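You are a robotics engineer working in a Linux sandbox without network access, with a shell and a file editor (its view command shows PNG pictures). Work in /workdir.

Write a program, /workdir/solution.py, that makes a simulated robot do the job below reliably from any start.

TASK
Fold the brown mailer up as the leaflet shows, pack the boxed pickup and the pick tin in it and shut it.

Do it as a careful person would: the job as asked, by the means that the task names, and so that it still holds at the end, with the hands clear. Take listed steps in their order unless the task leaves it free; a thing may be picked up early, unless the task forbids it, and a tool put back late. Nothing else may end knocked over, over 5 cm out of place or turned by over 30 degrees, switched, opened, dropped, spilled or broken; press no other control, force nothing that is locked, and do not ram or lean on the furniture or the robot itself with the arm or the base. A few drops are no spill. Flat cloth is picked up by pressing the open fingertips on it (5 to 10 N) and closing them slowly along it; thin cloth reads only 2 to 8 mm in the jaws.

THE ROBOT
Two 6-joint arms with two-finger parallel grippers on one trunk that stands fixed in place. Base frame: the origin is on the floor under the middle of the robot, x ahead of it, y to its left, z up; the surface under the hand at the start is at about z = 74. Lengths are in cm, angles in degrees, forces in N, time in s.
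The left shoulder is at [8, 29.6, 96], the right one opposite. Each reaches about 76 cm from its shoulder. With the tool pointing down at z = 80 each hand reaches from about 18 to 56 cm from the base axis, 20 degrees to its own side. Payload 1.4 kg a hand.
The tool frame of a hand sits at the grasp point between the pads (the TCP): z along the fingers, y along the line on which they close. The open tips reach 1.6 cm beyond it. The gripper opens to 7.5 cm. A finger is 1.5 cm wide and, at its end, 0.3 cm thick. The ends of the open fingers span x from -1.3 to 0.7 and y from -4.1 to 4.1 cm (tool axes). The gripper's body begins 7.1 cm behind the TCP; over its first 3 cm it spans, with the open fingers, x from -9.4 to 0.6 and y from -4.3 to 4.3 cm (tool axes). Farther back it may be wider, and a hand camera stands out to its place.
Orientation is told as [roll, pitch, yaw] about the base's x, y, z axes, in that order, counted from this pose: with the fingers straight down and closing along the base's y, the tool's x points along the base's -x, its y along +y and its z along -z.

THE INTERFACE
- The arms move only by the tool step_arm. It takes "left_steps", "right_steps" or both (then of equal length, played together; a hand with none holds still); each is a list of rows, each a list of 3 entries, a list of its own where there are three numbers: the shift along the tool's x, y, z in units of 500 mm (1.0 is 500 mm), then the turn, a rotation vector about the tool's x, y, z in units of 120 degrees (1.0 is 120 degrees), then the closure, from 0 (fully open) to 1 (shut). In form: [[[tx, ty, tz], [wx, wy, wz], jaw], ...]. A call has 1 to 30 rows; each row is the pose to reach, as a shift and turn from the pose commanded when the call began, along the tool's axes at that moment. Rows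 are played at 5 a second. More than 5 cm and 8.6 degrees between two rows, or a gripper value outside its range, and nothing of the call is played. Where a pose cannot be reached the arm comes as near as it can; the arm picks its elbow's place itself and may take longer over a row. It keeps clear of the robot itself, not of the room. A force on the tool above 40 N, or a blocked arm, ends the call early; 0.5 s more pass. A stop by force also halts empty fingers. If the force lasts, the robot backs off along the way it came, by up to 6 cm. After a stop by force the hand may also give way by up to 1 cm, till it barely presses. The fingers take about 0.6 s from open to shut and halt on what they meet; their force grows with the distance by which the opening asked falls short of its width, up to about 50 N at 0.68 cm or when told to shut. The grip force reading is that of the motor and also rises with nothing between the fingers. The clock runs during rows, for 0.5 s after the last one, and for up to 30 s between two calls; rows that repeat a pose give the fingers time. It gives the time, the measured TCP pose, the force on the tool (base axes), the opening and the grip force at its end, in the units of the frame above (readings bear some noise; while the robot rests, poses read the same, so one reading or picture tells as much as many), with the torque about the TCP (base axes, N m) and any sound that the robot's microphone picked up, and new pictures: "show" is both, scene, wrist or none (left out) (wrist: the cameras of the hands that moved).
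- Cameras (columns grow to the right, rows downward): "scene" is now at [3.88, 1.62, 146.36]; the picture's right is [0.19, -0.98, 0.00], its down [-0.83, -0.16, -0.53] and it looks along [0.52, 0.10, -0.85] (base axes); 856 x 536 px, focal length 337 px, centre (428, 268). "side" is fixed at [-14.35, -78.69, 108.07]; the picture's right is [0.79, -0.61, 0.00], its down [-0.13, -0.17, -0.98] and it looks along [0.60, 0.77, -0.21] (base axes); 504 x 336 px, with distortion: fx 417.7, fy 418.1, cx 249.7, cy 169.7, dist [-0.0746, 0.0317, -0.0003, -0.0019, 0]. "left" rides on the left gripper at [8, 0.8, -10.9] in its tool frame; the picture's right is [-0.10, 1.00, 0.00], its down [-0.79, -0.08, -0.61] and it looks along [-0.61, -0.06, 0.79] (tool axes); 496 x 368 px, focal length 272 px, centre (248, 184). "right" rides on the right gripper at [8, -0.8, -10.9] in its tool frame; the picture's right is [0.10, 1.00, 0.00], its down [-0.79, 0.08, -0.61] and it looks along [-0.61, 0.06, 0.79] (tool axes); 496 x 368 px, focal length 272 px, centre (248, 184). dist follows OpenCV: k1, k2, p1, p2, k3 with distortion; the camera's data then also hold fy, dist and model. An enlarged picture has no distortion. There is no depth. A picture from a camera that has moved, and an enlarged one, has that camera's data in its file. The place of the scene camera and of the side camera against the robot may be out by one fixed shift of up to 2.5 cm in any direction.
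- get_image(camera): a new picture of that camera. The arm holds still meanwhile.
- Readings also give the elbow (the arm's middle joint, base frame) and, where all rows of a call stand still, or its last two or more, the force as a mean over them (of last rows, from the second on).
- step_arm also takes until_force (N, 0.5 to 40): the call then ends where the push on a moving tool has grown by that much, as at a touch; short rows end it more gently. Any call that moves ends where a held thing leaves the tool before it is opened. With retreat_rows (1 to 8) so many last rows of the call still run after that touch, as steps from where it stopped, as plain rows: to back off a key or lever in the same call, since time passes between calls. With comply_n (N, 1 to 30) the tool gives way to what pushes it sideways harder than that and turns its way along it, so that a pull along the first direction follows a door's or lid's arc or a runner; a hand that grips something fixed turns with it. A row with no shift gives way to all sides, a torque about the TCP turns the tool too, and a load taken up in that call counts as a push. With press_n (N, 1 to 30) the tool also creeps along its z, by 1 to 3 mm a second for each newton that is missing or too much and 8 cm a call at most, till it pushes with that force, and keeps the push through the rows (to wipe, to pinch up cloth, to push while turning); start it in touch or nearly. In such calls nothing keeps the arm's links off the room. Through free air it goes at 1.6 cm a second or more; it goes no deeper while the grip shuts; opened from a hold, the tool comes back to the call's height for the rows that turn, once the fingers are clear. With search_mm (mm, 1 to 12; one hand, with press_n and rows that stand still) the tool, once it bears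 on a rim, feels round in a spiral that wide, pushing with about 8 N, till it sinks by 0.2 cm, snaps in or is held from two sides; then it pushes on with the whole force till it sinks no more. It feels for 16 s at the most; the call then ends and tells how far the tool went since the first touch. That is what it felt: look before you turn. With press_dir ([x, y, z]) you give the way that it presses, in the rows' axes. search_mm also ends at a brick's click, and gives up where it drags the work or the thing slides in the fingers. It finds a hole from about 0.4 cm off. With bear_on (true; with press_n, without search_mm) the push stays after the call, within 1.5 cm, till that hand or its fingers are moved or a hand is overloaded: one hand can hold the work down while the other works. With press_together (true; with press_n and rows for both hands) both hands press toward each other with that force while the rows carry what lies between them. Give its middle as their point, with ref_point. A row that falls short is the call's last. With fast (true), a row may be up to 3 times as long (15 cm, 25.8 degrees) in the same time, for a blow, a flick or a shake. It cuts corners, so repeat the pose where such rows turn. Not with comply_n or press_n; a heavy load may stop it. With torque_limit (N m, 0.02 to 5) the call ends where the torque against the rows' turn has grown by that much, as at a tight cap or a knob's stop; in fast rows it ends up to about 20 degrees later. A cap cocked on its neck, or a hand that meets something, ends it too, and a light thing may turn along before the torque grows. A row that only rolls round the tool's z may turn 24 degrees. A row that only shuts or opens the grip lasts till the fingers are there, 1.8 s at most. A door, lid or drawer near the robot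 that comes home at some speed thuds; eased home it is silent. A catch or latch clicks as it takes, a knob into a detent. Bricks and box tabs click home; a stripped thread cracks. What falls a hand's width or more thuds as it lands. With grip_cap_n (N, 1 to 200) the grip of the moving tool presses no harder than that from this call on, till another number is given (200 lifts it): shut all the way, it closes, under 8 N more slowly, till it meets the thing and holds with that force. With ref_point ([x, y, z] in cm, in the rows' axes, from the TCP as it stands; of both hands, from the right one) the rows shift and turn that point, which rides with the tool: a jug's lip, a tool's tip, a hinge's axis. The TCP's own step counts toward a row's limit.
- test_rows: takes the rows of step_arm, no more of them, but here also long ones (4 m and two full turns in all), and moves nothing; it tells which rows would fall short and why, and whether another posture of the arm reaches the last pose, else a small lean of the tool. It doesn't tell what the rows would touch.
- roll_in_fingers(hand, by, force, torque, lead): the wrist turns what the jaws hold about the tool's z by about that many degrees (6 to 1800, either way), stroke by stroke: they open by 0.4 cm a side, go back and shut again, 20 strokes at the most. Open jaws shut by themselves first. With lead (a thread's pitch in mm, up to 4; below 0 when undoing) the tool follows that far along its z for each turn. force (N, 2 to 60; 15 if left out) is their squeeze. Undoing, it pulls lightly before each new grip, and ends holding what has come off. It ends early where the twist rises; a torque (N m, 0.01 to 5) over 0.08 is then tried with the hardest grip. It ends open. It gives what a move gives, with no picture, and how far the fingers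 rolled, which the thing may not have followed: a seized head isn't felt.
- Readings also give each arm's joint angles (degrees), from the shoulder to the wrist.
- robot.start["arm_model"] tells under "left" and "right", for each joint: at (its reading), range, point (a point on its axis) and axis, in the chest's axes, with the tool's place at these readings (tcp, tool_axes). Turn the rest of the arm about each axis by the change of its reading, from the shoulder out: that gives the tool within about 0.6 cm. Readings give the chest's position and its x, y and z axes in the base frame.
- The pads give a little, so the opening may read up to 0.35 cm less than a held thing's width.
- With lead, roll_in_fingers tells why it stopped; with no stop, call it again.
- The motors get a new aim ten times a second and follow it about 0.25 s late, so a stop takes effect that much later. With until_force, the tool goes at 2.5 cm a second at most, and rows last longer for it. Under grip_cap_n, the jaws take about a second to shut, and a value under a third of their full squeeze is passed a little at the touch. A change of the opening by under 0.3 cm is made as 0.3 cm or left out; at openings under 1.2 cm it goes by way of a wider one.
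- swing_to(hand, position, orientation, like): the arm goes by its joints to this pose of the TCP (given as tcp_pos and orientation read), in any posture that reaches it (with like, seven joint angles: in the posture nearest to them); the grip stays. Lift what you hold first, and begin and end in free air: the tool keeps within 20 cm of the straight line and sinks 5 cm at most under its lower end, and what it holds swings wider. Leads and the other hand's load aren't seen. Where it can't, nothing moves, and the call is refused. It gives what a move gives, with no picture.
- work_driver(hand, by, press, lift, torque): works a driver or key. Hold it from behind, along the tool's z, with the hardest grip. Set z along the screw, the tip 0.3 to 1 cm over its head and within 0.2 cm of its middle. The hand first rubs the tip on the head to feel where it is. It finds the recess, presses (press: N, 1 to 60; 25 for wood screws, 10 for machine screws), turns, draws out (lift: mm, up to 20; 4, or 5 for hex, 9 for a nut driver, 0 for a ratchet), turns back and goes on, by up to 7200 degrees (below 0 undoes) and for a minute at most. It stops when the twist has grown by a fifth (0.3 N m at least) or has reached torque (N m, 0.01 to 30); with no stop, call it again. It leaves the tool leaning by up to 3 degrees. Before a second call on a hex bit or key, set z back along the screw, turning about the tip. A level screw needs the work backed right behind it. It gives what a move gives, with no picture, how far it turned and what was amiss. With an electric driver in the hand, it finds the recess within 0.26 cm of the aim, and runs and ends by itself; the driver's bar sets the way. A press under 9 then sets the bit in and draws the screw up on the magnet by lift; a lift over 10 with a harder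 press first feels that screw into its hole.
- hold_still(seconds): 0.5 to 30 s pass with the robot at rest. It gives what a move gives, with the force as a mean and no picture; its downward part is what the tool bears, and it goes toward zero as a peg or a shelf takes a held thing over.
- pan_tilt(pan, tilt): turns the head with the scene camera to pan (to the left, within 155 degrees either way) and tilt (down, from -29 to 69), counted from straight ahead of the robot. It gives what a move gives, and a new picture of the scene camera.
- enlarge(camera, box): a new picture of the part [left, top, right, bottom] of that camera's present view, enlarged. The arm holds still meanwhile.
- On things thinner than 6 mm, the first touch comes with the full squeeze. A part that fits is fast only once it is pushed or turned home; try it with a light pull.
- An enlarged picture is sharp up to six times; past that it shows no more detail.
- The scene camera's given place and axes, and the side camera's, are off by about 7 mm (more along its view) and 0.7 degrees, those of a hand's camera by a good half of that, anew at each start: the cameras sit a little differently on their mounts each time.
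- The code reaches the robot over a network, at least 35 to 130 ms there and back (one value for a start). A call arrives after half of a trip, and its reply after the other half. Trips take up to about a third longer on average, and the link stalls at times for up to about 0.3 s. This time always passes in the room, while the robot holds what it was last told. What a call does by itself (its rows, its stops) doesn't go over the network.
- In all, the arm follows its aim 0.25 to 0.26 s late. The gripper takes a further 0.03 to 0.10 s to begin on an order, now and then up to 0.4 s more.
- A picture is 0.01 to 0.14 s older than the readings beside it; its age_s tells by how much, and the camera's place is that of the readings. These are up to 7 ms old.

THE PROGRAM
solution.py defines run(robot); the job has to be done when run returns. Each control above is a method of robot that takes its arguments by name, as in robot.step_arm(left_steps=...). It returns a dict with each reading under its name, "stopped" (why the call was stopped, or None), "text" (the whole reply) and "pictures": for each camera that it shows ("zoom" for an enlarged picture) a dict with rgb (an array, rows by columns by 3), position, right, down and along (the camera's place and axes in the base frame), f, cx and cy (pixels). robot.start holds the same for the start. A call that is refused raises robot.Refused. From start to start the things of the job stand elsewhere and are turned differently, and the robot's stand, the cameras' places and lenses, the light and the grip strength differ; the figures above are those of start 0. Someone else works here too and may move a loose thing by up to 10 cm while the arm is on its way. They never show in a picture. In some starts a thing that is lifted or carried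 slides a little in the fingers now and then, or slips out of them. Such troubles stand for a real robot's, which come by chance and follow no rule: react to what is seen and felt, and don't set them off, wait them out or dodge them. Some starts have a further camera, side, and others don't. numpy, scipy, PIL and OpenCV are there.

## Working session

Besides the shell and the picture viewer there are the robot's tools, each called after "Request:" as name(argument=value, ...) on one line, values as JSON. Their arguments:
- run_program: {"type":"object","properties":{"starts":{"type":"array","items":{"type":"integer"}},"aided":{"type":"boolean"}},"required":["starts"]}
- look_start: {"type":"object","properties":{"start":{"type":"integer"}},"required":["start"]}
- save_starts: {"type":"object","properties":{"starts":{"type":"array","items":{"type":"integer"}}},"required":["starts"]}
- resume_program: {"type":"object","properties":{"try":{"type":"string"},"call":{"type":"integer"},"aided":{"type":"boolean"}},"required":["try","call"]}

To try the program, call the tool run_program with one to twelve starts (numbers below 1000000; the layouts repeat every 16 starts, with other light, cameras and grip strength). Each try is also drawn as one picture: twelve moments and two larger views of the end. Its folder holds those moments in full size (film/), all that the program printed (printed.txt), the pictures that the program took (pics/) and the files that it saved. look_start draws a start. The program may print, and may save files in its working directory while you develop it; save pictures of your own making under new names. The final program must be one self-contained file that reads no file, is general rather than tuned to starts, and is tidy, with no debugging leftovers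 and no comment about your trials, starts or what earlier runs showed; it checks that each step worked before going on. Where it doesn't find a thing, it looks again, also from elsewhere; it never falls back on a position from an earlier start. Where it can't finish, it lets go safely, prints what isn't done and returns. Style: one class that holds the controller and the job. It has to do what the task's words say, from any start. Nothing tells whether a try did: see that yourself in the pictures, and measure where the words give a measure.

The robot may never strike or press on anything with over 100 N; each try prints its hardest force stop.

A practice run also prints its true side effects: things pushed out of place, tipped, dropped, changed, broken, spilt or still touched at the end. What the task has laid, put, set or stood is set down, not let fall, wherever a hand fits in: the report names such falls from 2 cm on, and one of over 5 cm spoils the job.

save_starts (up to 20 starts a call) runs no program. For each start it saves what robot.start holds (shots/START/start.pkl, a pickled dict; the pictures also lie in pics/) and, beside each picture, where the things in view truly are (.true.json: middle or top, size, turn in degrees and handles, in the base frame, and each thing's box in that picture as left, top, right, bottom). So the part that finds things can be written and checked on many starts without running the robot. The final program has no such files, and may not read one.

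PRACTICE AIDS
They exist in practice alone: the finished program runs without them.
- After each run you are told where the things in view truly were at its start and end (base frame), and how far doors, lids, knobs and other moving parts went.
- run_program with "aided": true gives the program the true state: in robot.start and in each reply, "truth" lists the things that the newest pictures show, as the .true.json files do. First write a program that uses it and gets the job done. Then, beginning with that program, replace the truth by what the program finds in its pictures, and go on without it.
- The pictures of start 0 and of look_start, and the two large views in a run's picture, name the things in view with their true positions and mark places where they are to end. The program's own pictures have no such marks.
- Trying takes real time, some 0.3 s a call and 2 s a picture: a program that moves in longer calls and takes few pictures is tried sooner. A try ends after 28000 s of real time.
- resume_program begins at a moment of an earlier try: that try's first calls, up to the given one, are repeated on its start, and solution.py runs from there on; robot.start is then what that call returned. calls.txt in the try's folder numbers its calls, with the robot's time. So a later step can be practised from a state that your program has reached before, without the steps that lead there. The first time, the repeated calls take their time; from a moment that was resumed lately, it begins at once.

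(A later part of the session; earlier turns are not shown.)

View /tmp/a.png

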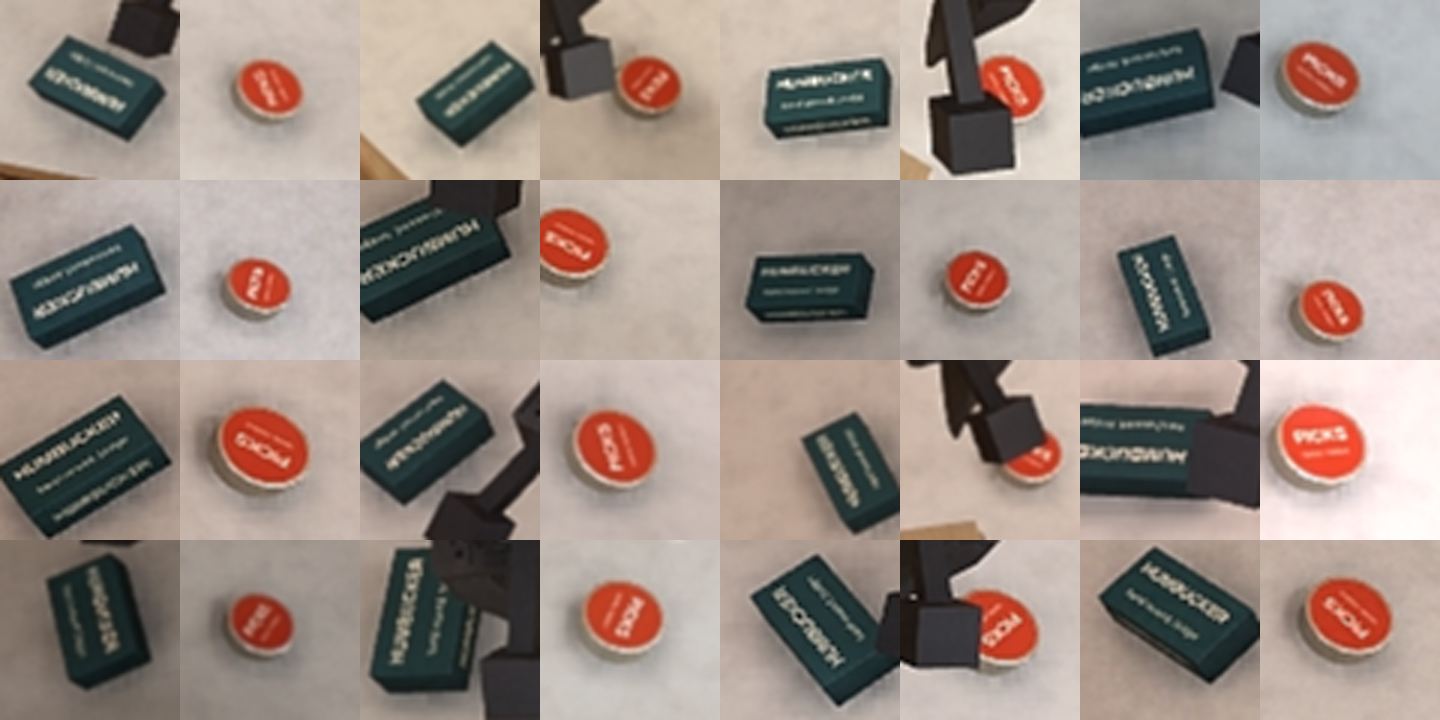

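```bash
cd /workdir; ls; ls src dev; wc -l src/*; cat src/00_head.py
```

```text
__pycache__
dev
pics
runs
shots
solution.py
src
start0
dev:
calfit.py
calfit2.py
e1.py
e10.py
e11.py
e12.py
e13.py
e14.py
e15.py
e16.py
e17.py
e18.py
e19.py
e2.py
e20.py
e21.py
e22.py
e23.py
e24.py
e25.py
e26.py
e27.py
e28.py
e29.py
e3.py
e30.py
e31.py
e32.py
e33.py
e34.py
e35.py
e36.py
e37.py
e4.py
e5.py
e6.py
e7.py
e8.py
e9.py
flatfit.py
g1.py
g10.py
g2.py
g3.py
g4.py
g5.py
g6.py
g7.py
g8.py
g9.py
geo.py
harness.py
k1.py
l
lib0.py
mk
mont.py
recs.py
sub.py
t1.py
tail.py
tips.py
top.py
tops.py
util.py

src:
00_head.py
10_motion.py
20_fit.py
30_setup.py
40_fold.py
60_close.py
  282 src/00_head.py
   97 src/10_motion.py
  170 src/20_fit.py
   46 src/30_setup.py
  140 src/40_fold.py
   35 src/60_close.py
  770 total
"""Fold the brown mailer, pack the boxed pickup and the pick tin in it, and shut it.

Lengths are in cm and angles in degrees. The mailer's frame has its origin on the table under the
middle of the floor panel, X to the right, Y toward the lid and Z up.
"""
import re
from collections import namedtuple

import cv2
import numpy as np
from scipy.spatial.transform import Rotation

RIGHT, LEFT = 1, -1
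NAME = {RIGHT: 'right', LEFT: 'left'}
TABLE = 74.0
UP = np.array([0.0, 0.0, 1.0])
FINGERS_DOWN = np.diag([-1.0, 1.0, -1.0])
TIP = np.array([0.1, 0.0, 1.6])
CAMERA = np.array([8.0, 0.0, -12.5])  # from the fingertips
DECK_EDGE = 18.5  # the nearest that a hand's camera may come, for the robot's own body
OPEN = 7.5
CARD = 0.3
HINGE = np.array([0.0, 5.64, 7.05])  # the lid's, when the walls stand

# Stages of rolling a side: the outer wall's angle, the fold over it, where the fingertip bears on
# the inner wall, the hand's lean and its opening.
ROLL = ((6, 25, 5, 52, 0), (15, 37, 5.3, 55, 0), (30, 42, 5.5, 60, 2), (45, 48, 5.5, 62, 5), (60, 55, 5.5, 62, 7.5),
        (75, 62, 5.5, 58, 7.5), (86, 72, 5.3, 50, 7.5), (84, 84, 5, 42, 7.5), (80, 90, 4.6, 38, 7.5),
        (82, 100, 4.5, 33, 7.5), (83, 112, 4.4, 28, 7.5), (84, 124, 4.3, 20, 6.5), (86, 136, 4.2, 12, 5),
        (88, 150, 4, 5, 3.6))

# A waypoint of the fingertips: speed is in cm a row, force is what they are to push with there.
Way = namedtuple('Way', 'point axes gap speed force', defaults=(0.0, 3.0, (0, 0, 0)))


def vec(*values):
    return np.array(values, float)


def unit(v):
    return v / (np.linalg.norm(v, axis=-1, keepdims=True) + 1e-12)


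def turn(v):
    return cv2.Rodrigues(np.radians(np.asarray(v, float)))[0]


def turn_of(matrix):
    return np.degrees(Rotation.from_matrix(matrix).as_rotvec())


def sin(a):
    return np.sin(np.radians(a))


def cos(a):
    return np.cos(np.radians(a))


def atan2(y, x):
    return np.degrees(np.arctan2(y, x))


def wrap(a):
    return (a + 180) % 360 - 180


def tool(fin=90, back=0, side=0):
    """Fingers down with their broad part toward the heading fin; the wrist then leans away from
    that heading by back, and to the right of it by side."""
    return turn([0, 0, fin]) @ turn([side, 0, 0]) @ turn([0, -back, 0]) @ FINGERS_DOWN


def grip(hand, fin=90, back=0, side=0):
    """tool() as told for the right hand, mirrored for the left one."""
    return tool(fin, back, side) if hand == RIGHT else tool(180 - fin, back, -side)


SQUARE = turn([0, 0, -90])  # the mailer's axes when its lid points away from the robot

# The arm: base turn, upper arm, forearm and wrist link (from the vertical), wrist swing and roll.
UPPER_ARM, FOREARM, WRIST_LINK = 26.4, 25.23, 7.38
WRIST_TO_TCP = vec(4.34, 0, 16.67)
STIFFNESS = vec(250, 300, 220, 15, 14, 9)  # N m a radian
JOINT_STEPS = np.eye(6) + np.pad(np.triu(np.ones((3, 3)), 1), (1, 2))  # how each motor changes those angles


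def shoulder(hand):
    return vec(6, -30 * hand, 96)


def joints_of(hand, position, axes):
    """The joint angles for a TCP pose, and how many degrees they keep from the nearest limit."""
    wrist = position - axes @ WRIST_TO_TCP - shoulder(hand)
    heading = atan2(wrist[1], wrist[0])
    local = turn([0, 0, -heading]) @ axes
    link = atan2(local[0, 2], local[2, 2]) % 360
    swing = -np.degrees(np.arcsin(np.clip(local[1, 2], -1, 1)))
    roll = atan2(local[1, 0], local[1, 1])
    out = np.hypot(wrist[0], wrist[1]) - 2 - WRIST_LINK * sin(link)
    up = wrist[2] - WRIST_LINK * cos(link)
    bend = (out ** 2 + up ** 2 - UPPER_ARM ** 2 - FOREARM ** 2) / (2 * UPPER_ARM * FOREARM)
    elbow = np.degrees(np.arccos(np.clip(bend, -1, 1)))
    upper = atan2(out, up) - atan2(FOREARM * sin(elbow), UPPER_ARM + FOREARM * cos(elbow))
    slack = min(elbow - 12 - 100 * max(bend - 1, 0), 161 - elbow, 88 - abs(link - upper - elbow - 13.75),
                88 - abs(swing), 118 - abs(roll), upper + 88)
    return vec(heading, upper, upper + elbow, link, swing, roll), slack


def pose_of(hand, q):
    out = 2 + UPPER_ARM * sin(q[1]) + FOREARM * sin(q[2]) + WRIST_LINK * sin(q[3])
    up = UPPER_ARM * cos(q[1]) + FOREARM * cos(q[2]) + WRIST_LINK * cos(q[3])
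    axes = turn([0, 0, q[0]]) @ turn([0, q[3], 0]) @ turn([q[4], 0, 0]) @ turn([0, 0, q[5]])
    return shoulder(hand) + vec(out * cos(q[0]), out * sin(q[0]), up) + axes @ WRIST_TO_TCP, axes


def turned_by(hand, position, axes, change):
    """A TCP pose after the motors have turned by change."""
    q, _ = joints_of(hand, position, axes)
    before, after = pose_of(hand, q), pose_of(hand, q + change @ JOINT_STEPS)
    return position + after[0] - before[0], after[1] @ before[1].T @ axes


def pushing(hand, position, axes, force):
    """The command that makes the soft joints push with force when the hand is held at this pose."""
    if not np.any(force):
        return position, axes
    nudged = [turned_by(hand, position, axes, step) for step in np.degrees(1e-4) * np.eye(6)]
    torques = np.array([p - position + (a - axes) @ TIP for p, a in nudged]) / 1e-4 @ force / 100
    return turned_by(hand, position, axes, np.degrees(torques / STIFFNESS))


def easiest(hand, points, options):
    """The first of these tool axes that leaves the arm room at all points, or else the roomiest."""
    def room(axes):
        return min(min(joints_of(hand, point - axes @ TIP, axes)[1], 5 * ((point + axes @ CAMERA)[0] - DECK_EDGE))
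                   for point in points)

    return max(options, key=lambda axes: min(room(axes), 15))


def clearance(axes, gap):
    """How far the lowest corner of the fingertips lies below their middle."""
    return 0.6 * abs(axes[2, 0]) + (gap / 2 + 0.3) * abs(axes[2, 1])


def blank_panels():
    """The flat blank: for each panel its parent, a point of its crease, the way that it extends
    from there, and its convex outline, which begins and ends on the crease."""
    def both_halves(points):
        return points + [(-x, y) for x, y in reversed(points)]

    panels = {
        'floor': (None, (0, 0), (0, 1), both_halves([(9.33, -5.64), (9.33, 5.64)])),
        'front': ('floor', (0, -5.64), (0, -1), both_halves([(9, -5.64), (9, -12.45)])),
        'back': ('floor', (0, 5.64), (0, 1), both_halves([(9, 5.64), (9, 12.54)])),
        'lid': ('back', (0, 12.54), (0, 1), both_halves([(8.2, 12.54), (8.2, 23.53)])),
        'tuck': ('lid', (0, 23.53), (0, 1), both_halves(
            [(7.7, 23.53), (7.7, 27.65), (7.5, 28.5), (7.1, 29.1), (6.5, 29.5), (5.7, 29.65)]))}
    ear = [(9, 5.8), (14.05, 5.8), (14.05, 10.7), (11.6, 12.03), (9, 12.24)]
    wing = [(8.2, 12.7), (10.2, 13.3), (11.4, 14.1), (12.2, 14.9), (14.05, 17.3), (14.05, 20.6), (8.2, 22.8)]
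    for s in (RIGHT, LEFT):
        for name, parent, outline in (
                ('front ear', 'front', [(x, -y) for x, y in ear]),
                ('back ear', 'back', ear),
                ('wing', 'lid', wing),
                ('outer', 'floor', [(9.33, -5.72), (16.23, -5.72), (16.23, 5.72), (9.33, 5.72)]),
                ('top', ('outer', s), [(16.23, -5.28), (16.92, -5.28), (16.92, 5.28), (16.23, 5.28)]),
                ('inner', ('top', s), [(16.92, -5.28), (23.58, -5.02), (23.58, 5.02), (16.92, 5.28)])):
            panels[name, s] = (parent, (s * outline[0][0], 0), (s, 0), [(s * x, y) for x, y in outline])
    return panels


def outline_samples(panels, step=0.45):
    """Points along the panels' edges: the panel, the point and the edge's outward normal."""
    owners, points, normals = [], [], []
    for index, (name, (_, _, _, outline)) in enumerate(panels.items()):
        corners = np.array(outline, float)
        for a, b in zip(corners, np.roll(corners, -1, 0)):
            normal = unit(vec(b[1] - a[1], a[0] - b[0]))
            normal *= np.sign(normal @ (a - corners.mean(0)))
            count = max(1, int(np.linalg.norm(b - a) / step))
            for share in (np.arange(count) + 0.5) / count:
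                x, y = a + (b - a) * share
                on_notch = y < -12.4 and abs(x) < 1.3
                on_tab = abs(x) > 23.5 and 1.8 < abs(y) < 4.1
                if not (on_notch or on_tab):
                    owners.append(index)
                    points.append((x, y, 0))
                    normals.append((*normal, 0))
    return np.array(owners), np.array(points), np.array(normals)


PANELS = blank_panels()
MIDDLE = vec(0, 4.6, 0)  # of the smallest circle round the flat blank
INDEX = {name: i for i, name in enumerate(PANELS)}
PARENT = [INDEX.get(panel[0]) for panel in PANELS.values()]
CREASE = np.array([(*panel[1], 0) for panel in PANELS.values()], float)
CREASE_AXIS = np.cross([(*panel[2], 0) for panel in PANELS.values()], UP)
OUTLINE = [np.array([(x, y, 0) for x, y in panel[3]], float) for panel in PANELS.values()]
EDGE_OWNER, EDGE_POINT, EDGE_NORMAL = outline_samples(PANELS)
CARRIED_BY = np.eye(len(PANELS), dtype=bool)
for _child, _parent in enumerate(PARENT[1:], 1):
    CARRIED_BY[_child] |= CARRIED_BY[_parent]


def shape_of(blank):
    """Each panel's rotation and shift from flat coordinates, for blank = (x, y, yaw, creases...)."""
    turns, shifts = [turn([0, 0, blank[2]])], [vec(blank[0], blank[1], TABLE + CARD / 2)]
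    for i, parent in enumerate(PARENT[1:], 1):
        turns.append(turns[parent] @ turn(CREASE_AXIS[i] * blank[2 + i]))
        shifts.append(shifts[parent] + (turns[parent] - turns[i]) @ CREASE[i])
    return np.array(turns), np.array(shifts)


def panel_hits(shape, eye, points):
    """For rays from eye through points: the nearest panel met, and where (1 is at the point)."""
    nearest, panel = np.full(len(points), np.inf), np.full(len(points), -1)
    for i, (axes, shift) in enumerate(zip(*shape)):
        start, rays = (eye - shift) @ axes, (points - eye) @ axes
        reach = -start[2] / np.where(np.abs(rays[:, 2]) < 1e-9, 1e-9, rays[:, 2])
        hit = start[:2] + reach[:, None] * rays[:, :2]
        corners = OUTLINE[i][:, :2]
        along = np.roll(corners, -1, 0) - corners
        cross = along[:, 0] * (hit[:, 1:] - corners[:, 1]) - along[:, 1] * (hit[:, :1] - corners[:, 0])
        better = ((cross > 0).all(1) | (cross < 0).all(1)) & (reach > 0) & (reach < nearest)
        nearest[better], panel[better] = reach[better], i
    return panel, nearest


def project(view, points):
    local = (np.asarray(points, float) - view['eye']) @ view['axes']
    return view['centre'] + view['f'] * local[..., :2] / np.maximum(local[..., 2:], 0.1)


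def unproject(view, pixels, height):
    """Where the rays through pixels meet the level that lies height over the table."""
    flat = (np.asarray(pixels, float) - view['centre']) / view['f']
    rays = np.concatenate([flat, np.ones_like(flat[..., :1])], -1) @ view['axes'].T
    return view['eye'] + rays * (TABLE + height - view['eye'][2]) / np.minimum(rays[..., 2:], -1e-3)


def sample(image, pixels):
    pixels = np.clip(pixels - 0.5, -9, 9999).astype(np.float32)
    return cv2.remap(image, pixels[..., 0], pixels[..., 1], cv2.INTER_LINEAR,
                     borderMode=cv2.BORDER_CONSTANT, borderValue=(np.nan,) * 4)


# The estimate: each arm's errors (joint zeros, their slopes, its stand, its camera's mount), the
# scene camera's error, and the blank's place and crease angles.
ARM_SPREAD = np.r_[0.7, 1.5, 1.5, 4, 2.5, 3.5, [0.4] * 6, 0.9, 0.9, 0.9, 0.6, 0.8, 0.5, [0.5] * 3, [0.45] * 3]
ARM = {RIGHT: slice(0, 24), LEFT: slice(24, 48)}
SCENE = slice(48, 54)
BLANK = slice(54, 56 + len(PANELS))
WORK_MIDDLE = vec(36, 0, 80)


def true_pose(hand, position, axes, errors):
    """Where a hand truly is when it reads this pose: its joints' zeros are off and its wrist sags."""
    q, _ = joints_of(hand, position, axes)
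    middle = vec(45 * hand, 45, 140, 170, 0, 0)
    change = errors[:6] + errors[6:12] * np.radians(q - middle)
    change[3] += 0.5 * sin(q[3])
    change[4] += 0.3 * sin(q[4]) * cos(q[3])
    position, axes = turned_by(hand, position, axes, change)
    stand = turn(errors[15:18])
    return WORK_MIDDLE + stand @ (position - WORK_MIDDLE) + errors[12:15], stand @ axes


class MailerJob:
    """The controller and the job."""

    def __init__(self, robot):
        self.robot = robot
        self.reading = dict(robot.start)
        self.command = {hand: self.read_pose(hand) for hand in NAME}
        self.gap = {hand: self.reading[NAME[hand] + '_width'] for hand in NAME}
        spread = np.r_[ARM_SPREAD, ARM_SPREAD, [1.5] * 3, [0.7] * 3, 5, 5, 10, [0.2] * (len(PANELS) - 1)]
        self.state, self.doubt = np.zeros(len(spread)), np.diag(spread ** 2)
        self.scene = robot.start['pictures']['scene']
        self.carrying = False
        self.clicks = 0
```

```bash
cd /workdir; cat src/10_motion.py src/20_fit.py
```

```text
    # ------------------------------------------------------------------ moving

    def call(self, control, **arguments):
        reply = getattr(self.robot, control)(**arguments)
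        self.reading.update(reply)
        self.clicks += ' '.join(re.findall('heard:.*', reply['text'])).count('click')
        return reply

    def read_pose(self, hand):
        angles = self.reading[NAME[hand] + '_orientation']
        axes = Rotation.from_euler('xyz', angles, degrees=True).as_matrix() @ FINGERS_DOWN
        return vec(*self.reading[NAME[hand] + '_tcp_pos']), axes

    def width(self, hand):
        return self.reading[NAME[hand] + '_width']

    def frame(self):
        x, y, yaw = self.state[BLANK][:3]
        return vec(x, y, TABLE), turn([0, 0, yaw])

    def true_tip(self, hand):
        position, axes = true_pose(hand, *self.read_pose(hand), self.state[ARM[hand]])
        return position + axes @ TIP

    def tip(self, hand):
        """The point between a hand's fingertips and the tool's axes, in the mailer's frame."""
        position, axes = true_pose(hand, *self.read_pose(hand), self.state[ARM[hand]])
        origin, frame = self.frame()
        return (position + axes @ TIP - origin) @ frame, frame.T @ axes

    def at(self, point, axes, gap=0.0, speed=3.0, force=(0, 0, 0)):
        """A waypoint that is told in the mailer's frame."""
        origin, frame = self.frame()
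        return Way(origin + frame @ point, frame @ axes, gap, speed, frame @ force)

    def aim(self, hand, point, axes):
        """The pose to command so that the fingertips truly come to point."""
        wanted = point - axes @ TIP
        position, turned = wanted, axes
        for _ in range(4):
            got, got_axes = true_pose(hand, position, turned, self.state[ARM[hand]])
            position, turned = position + wanted - got, axes @ got_axes.T @ turned
        return position, turned

    @staticmethod
    def rows_between(start, end, speed):
        """Evenly spaced rows of (position, axes, gap) that take the fingertips along a straight line."""
        tips = [position + axes @ TIP for position, axes, _ in (start, end)]
        twist = turn_of(start[1].T @ end[1])
        count = int(max(np.linalg.norm(tips[1] - tips[0]) / speed, np.linalg.norm(twist) / min(8, 3 + 2 * speed))) + 1
        rows = []
        for share in np.arange(1, count + 1) / count:
            axes = start[1] @ turn(twist * share)
            rows.append((tips[0] + (tips[1] - tips[0]) * share - axes @ TIP, axes, start[2] + (end[2] - start[2]) * share))
        return rows

    def rows_to(self, hand, waypoints):
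        rows = [(*self.command[hand], self.gap[hand])]
        for point, axes, gap, speed, force in waypoints:
            rows += self.rows_between(rows[-1], (*pushing(hand, *self.aim(hand, point, axes), force), gap), speed)
        return rows[1:]

    def move(self, paths, **options):
        """Play each hand's waypoints, both hands at once. False if the robot stopped on the way.
        Card that slips from between the fingers is no reason to stop."""
        rows = {hand: self.rows_to(hand, waypoints) for hand, waypoints in paths.items()}
        while rows:
            count = min(30, max(map(len, rows.values())))
            parts = {hand: (path + path[-1:] * count)[:count] for hand, path in rows.items()}
            steps = {NAME[hand] + '_steps': [
                [((position - self.command[hand][0]) @ self.command[hand][1] / 50).tolist(),
                 (turn_of(self.command[hand][1].T @ axes) / 120).tolist(), float(np.clip(1 - gap / OPEN, 0, 1))]
                for position, axes, gap in part] for hand, part in parts.items()}
            reply = self.call('step_arm', **steps, **options)
            stop = reply['stopped'] or ''
            if stop:
                count = int((re.findall(r'row (\d+)', stop) or [count])[0])
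            for hand, part in parts.items():
                self.command[hand], self.gap[hand] = part[count - 1][:2], part[count - 1][2]
            rows = {hand: path[count:] for hand, path in rows.items() if path[count:]}
            if 'held thing' in stop and not self.carrying:
                rows = {hand: self.rows_between((*self.read_pose(hand), self.gap[hand]), (*self.command[hand], self.gap[hand]), 2)
                        + rows.get(hand, []) for hand in NAME}
                self.command = {hand: self.read_pose(hand) for hand in NAME}
            elif stop or 'out of reach' in reply['text']:
                self.command.update({hand: self.read_pose(hand) for hand in (NAME if stop else parts)})
                return False
        return True

    def go(self, hand, *waypoints, **options):
        return self.move({hand: waypoints}, **options)

    def wait(self, seconds):
        while seconds > 0:
            self.call('hold_still', seconds=float(np.clip(seconds, 0.5, 30)))
            seconds -= 30

    # ------------------------------------------------------------------ seeing

    def view_of(self, picture, hand=None):
        """A picture with its camera as told; hand names the arm that carries the camera."""
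        logs = np.log(cv2.GaussianBlur(picture['rgb'].astype(np.float32) + 6, (0, 0), 0.7))
        told = vec(*picture['position']), np.stack([picture[k] for k in ('right', 'down', 'along')], 1)
        view = {'rgb': picture['rgb'], 'logs': logs, 'f': picture['f'], 'centre': vec(picture['cx'], picture['cy']),
                'told': told, 'hand': hand, 'read': hand and self.read_pose(hand)}
        view['eye'], view['axes'] = self.camera_of(view, self.state)
        return view

    @staticmethod
    def camera_of(view, state):
        eye, axes = view['told']
        if view['hand'] is None:
            return eye + state[SCENE][:3], turn(state[SCENE][3:]) @ axes
        errors, (position, tool_axes) = state[ARM[view['hand']]], view['read']
        true_position, true_axes = true_pose(view['hand'], position, tool_axes, errors)
        return (true_position + true_axes @ ((eye - position) @ tool_axes + errors[18:21]),
                true_axes @ turn(errors[21:24]) @ tool_axes.T @ axes)

    def wrist_view(self, hand):
        return self.view_of(self.call('get_image', camera=NAME[hand])['pictures'][NAME[hand]], hand)

    def scene_view(self, points=None):
        """The scene camera's picture, enlarged round points if there are any."""
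        if points is None:
            self.scene = self.call('get_image', camera='scene')['pictures']['scene']
            return self.view_of(self.scene)
        pixels = project(self.view_of(self.scene), points)
        size = vec(*self.scene['rgb'].shape[1::-1])
        half = size / 2 * np.clip((np.ptp(pixels, axis=0) / size).max() * 1.15, 1 / 6, 1)
        middle = np.clip((pixels.min(0) + pixels.max(0)) / 2, half, size - half)
        box = [int(v) for v in np.r_[middle - half, middle + half]]
        return self.view_of(self.call('enlarge', camera='scene', box=box)['pictures']['zoom'])

    def corners(self):
        return np.vstack([outline @ axes.T + shift for outline, axes, shift in zip(OUTLINE, *shape_of(self.state[BLANK]))])

    @staticmethod
    def visible_edges(view, shape):
        """The edge points that a view should show: panel, point, pixel, outward normal in the picture,
        and whether more card lies beyond them."""
        turns, shifts = shape[0][EDGE_OWNER], shape[1][EDGE_OWNER]
        points = np.einsum('nij,nj->ni', turns, EDGE_POINT) + shifts
        outward, faces = np.einsum('nij,nj->ni', turns, EDGE_NORMAL), turns[:, :, 2]
        distance = np.linalg.norm(points - view['eye'], axis=1)
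        sight = unit(points - view['eye'])
        across = unit(np.cross(sight, np.cross(faces, outward)))
        across *= np.sign((across * outward).sum(1))[:, None]
        points = points + faces * np.sign((across * faces).sum(1))[:, None] * CARD / 2
        pixels = project(view, points)
        normals = unit(project(view, points + 0.01 * across) - pixels)
        along = unit(project(view, points + 0.01 * np.cross(faces, outward)) - pixels)
        normals = unit(normals - along * (normals * along).sum(1)[:, None])
        inside, _ = panel_hits(shape, view['eye'], points - 0.45 * across)
        beyond, reach = panel_hits(shape, view['eye'], points + 0.3 * across)
        behind = (reach - 1) * distance
        parallel = np.abs((shape[0][beyond, :, 2] * faces).sum(1)) > 0.9
        hidden = (beyond >= 0) & ((behind < -0.6) | (parallel & (behind < 1.0)))
        size = view['rgb'].shape[1::-1]
        keep = ((inside == EDGE_OWNER) & ~hidden & ((pixels > 2) & (pixels < vec(*size) - 2)).all(1)
                & ((points - view['eye']) @ view['axes'][:, 2] > 3))
        return EDGE_OWNER[keep], points[keep], pixels[keep], normals[keep], beyond[keep] >= 0

    @staticmethod
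    def edge_strength(view, pixels, normals, on_card, reach):
        """How much the picture looks like a card's edge at offsets along each normal."""
        offsets = np.arange(-reach - 4, reach + 4.1, 0.5)
        strip = sample(view['logs'], pixels[:, None] + offsets[None, :, None] * normals[:, None])
        blue, brown, light = strip[..., 2], strip[..., 0] - strip[..., 2], strip[..., 0]
        lit = (light[:, :-16] > 4.25) & (light[:, 16:] > 4.25)
        on_table = np.where(brown[:, :-16] - brown[:, 16:] > 0.22, blue[:, 10:-6] - blue[:, 6:-10], 0)
        shaded = np.where(np.minimum(brown[:, :-16], brown[:, 16:]) > 0.45, np.abs(light[:, 10:-6] - light[:, 6:-10]), 0)
        return offsets[8:-8], np.nan_to_num(np.where(on_card[:, None], shaded, on_table) * lit)

    def edge_equations(self, view, blank, reach):
        """For each edge point found: its miss in pixels, and the miss's derivatives by the camera's
        shift and turn and by the blank's numbers. Also which points were to be seen and found."""
        shape = shape_of(blank)
        owners, points, pixels, normals, on_card = self.visible_edges(view, shape)
        if not len(owners):
            return np.zeros(0), np.zeros((0, 6 + len(blank))), on_card, on_card
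        offsets, strength = self.edge_strength(view, pixels, normals, on_card, reach)
        best = (strength * np.exp(-0.5 * (offsets / reach) ** 2)).argmax(1)
        rows, peak = np.arange(len(best)), np.clip(best, 1, len(offsets) - 2)
        before, top, after = strength[rows, peak - 1], strength[rows, peak], strength[rows, peak + 1]
        found = (best == peak) & (top > np.where(on_card, 0.07, 0.1))
        miss = offsets[peak] + 0.25 * np.clip((before - after) / np.minimum(before - 2 * top + after, -1e-6), -2, 2)
        local = (points - view['eye']) @ view['axes']
        slope = np.c_[normals, -(normals * local[:, :2]).sum(1) / local[:, 2]] * view['f'] / local[:, 2:] @ view['axes'].T
        hinges = np.einsum('nij,nj->ni', shape[0], CREASE) + shape[1]
        axes = np.einsum('nij,nj->ni', shape[0], CREASE_AXIS)
        axes[0] = UP
        by_angle = (np.cross(points[:, None] - hinges, slope[:, None]) * axes).sum(2) * CARRIED_BY[owners]
        by_camera = np.c_[-slope, -np.radians(np.cross(points - view['eye'], slope))]
        return miss[found], np.c_[by_camera, slope[:, :2], np.radians(by_angle)][found], on_card, found

    def fit(self, view, reaches=(12, 8, 5, 3, 3)):
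        """Fit the blank's edges to a view and, if they match, update the whole estimate by it.
        Returns the share of the edges against the table that matched."""
        eye, axes = self.camera_of(view, self.state)
        blank = self.state[BLANK].copy()
        link = np.zeros((6 + len(blank), len(self.state)))
        link[6:, BLANK] = np.eye(len(blank))
        for i in range(len(self.state))[ARM.get(view['hand'], SCENE)]:
            nudged = self.camera_of(view, self.state + 0.01 * (np.arange(len(self.state)) == i))
            link[:6, i] = np.r_[nudged[0] - eye, turn_of(nudged[1] @ axes.T)] / 0.01
        play = np.r_[[0.12] * 3, [0.25] * 3] if view['hand'] else np.full(6, 0.02)
        prior = link @ self.doubt @ link.T + np.diag(np.r_[play, np.full(len(blank), 0.02)] ** 2)
        prior_weight, change = np.linalg.inv(prior), np.zeros(len(prior))
        for reach in reaches:
            view['eye'], view['axes'] = eye + change[:3], turn(change[3:6]) @ axes
            miss, slopes, on_card, found = self.edge_equations(view, blank + change[6:], reach)
            noise = max(reach / 6, 0.6) * np.where(on_card[found], 2.5, 1)
            step = np.zeros_like(change)
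            for _ in range(4):
                weights = 0.15 / (noise ** 2 + (miss - slopes @ step) ** 2)
                weight = prior_weight + slopes.T @ (weights[:, None] * slopes)
                step = np.linalg.solve(weight, slopes.T @ (weights * miss) - prior_weight @ change)
            change += step
        view['eye'], view['axes'] = eye + change[:3], turn(change[3:6]) @ axes
        matched = (~on_card[found] & (np.abs(miss - slopes @ step) < 1.5)).sum()
        share = matched / max((~on_card).sum(), 1)
        view['surprise'] = change @ prior_weight @ change
        if matched < 30 or share < 0.2 or view['surprise'] > 90:
            view['eye'], view['axes'] = eye, axes
            return 0.0
        gain = self.doubt @ link.T @ prior_weight
        self.state += gain @ change
        self.doubt -= gain @ (prior - np.linalg.inv(weight)) @ gain.T
        return share

    def loosen(self, entries, spreads):
        """Forget what was known of these entries of the estimate, beyond their values."""
        self.doubt[entries, :] = self.doubt[:, entries] = 0
        self.doubt[entries, entries] = np.square(spreads)

    def fit_fingertips(self, view):
        """Learn a camera's mount from where its open fingertips lie in a view."""
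        hand, entries = view['hand'], np.arange(len(self.state))[ARM[view['hand']]][18:]
        position, axes = view['read']
        eye, camera = (view['told'][0] - position) @ axes, axes.T @ view['told'][1]
        tips = vec([0.5, -self.width(hand) / 2 - 0.15, 1.63], [0.5, self.width(hand) / 2 + 0.15, 1.63])

        def expected(mount):
            return project(dict(view, eye=eye + mount[:3], axes=turn(mount[3:]) @ camera), tips).ravel()

        seen = []
        for u, v in expected(np.zeros(6)).reshape(2, 2).astype(int):
            patch = view['rgb'][v - 28:v + 28, u - 28:u + 28].max(2).astype(np.float32)
            patch = cv2.resize(patch, None, fx=4, fy=4, interpolation=cv2.INTER_CUBIC)
            dark, light = np.percentile(patch, [3, 70])
            labels = cv2.connectedComponents((patch < 0.6 * dark + 0.4 * light).astype(np.uint8))[1]
            rows, columns = np.where(labels == np.bincount(labels[-1][labels[-1] > 0], minlength=2).argmax())
            if light < 100 or not len(rows) or rows.min() < 4 or np.ptp(columns[rows < rows.min() + 8]) > 32:
                return False
            seen += [(columns[rows < rows.min() + 8].mean() + 0.5) / 4 + u - 28, rows.min() / 4 + v - 28]
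        miss = seen - expected(self.state[entries])
        link = np.zeros((4, len(self.state)))
        link[:, entries] = np.stack([expected(self.state[entries] + step) - expected(self.state[entries])
                                     for step in 0.01 * np.eye(6)], 1) / 0.01
        weight = np.linalg.inv(link @ self.doubt @ link.T + 0.7 ** 2 * np.eye(4))
        if miss @ weight @ miss > 25:
            return False
        gain = self.doubt @ link.T @ weight
        self.state += gain @ miss
        self.doubt -= gain @ link @ self.doubt
        return True
```

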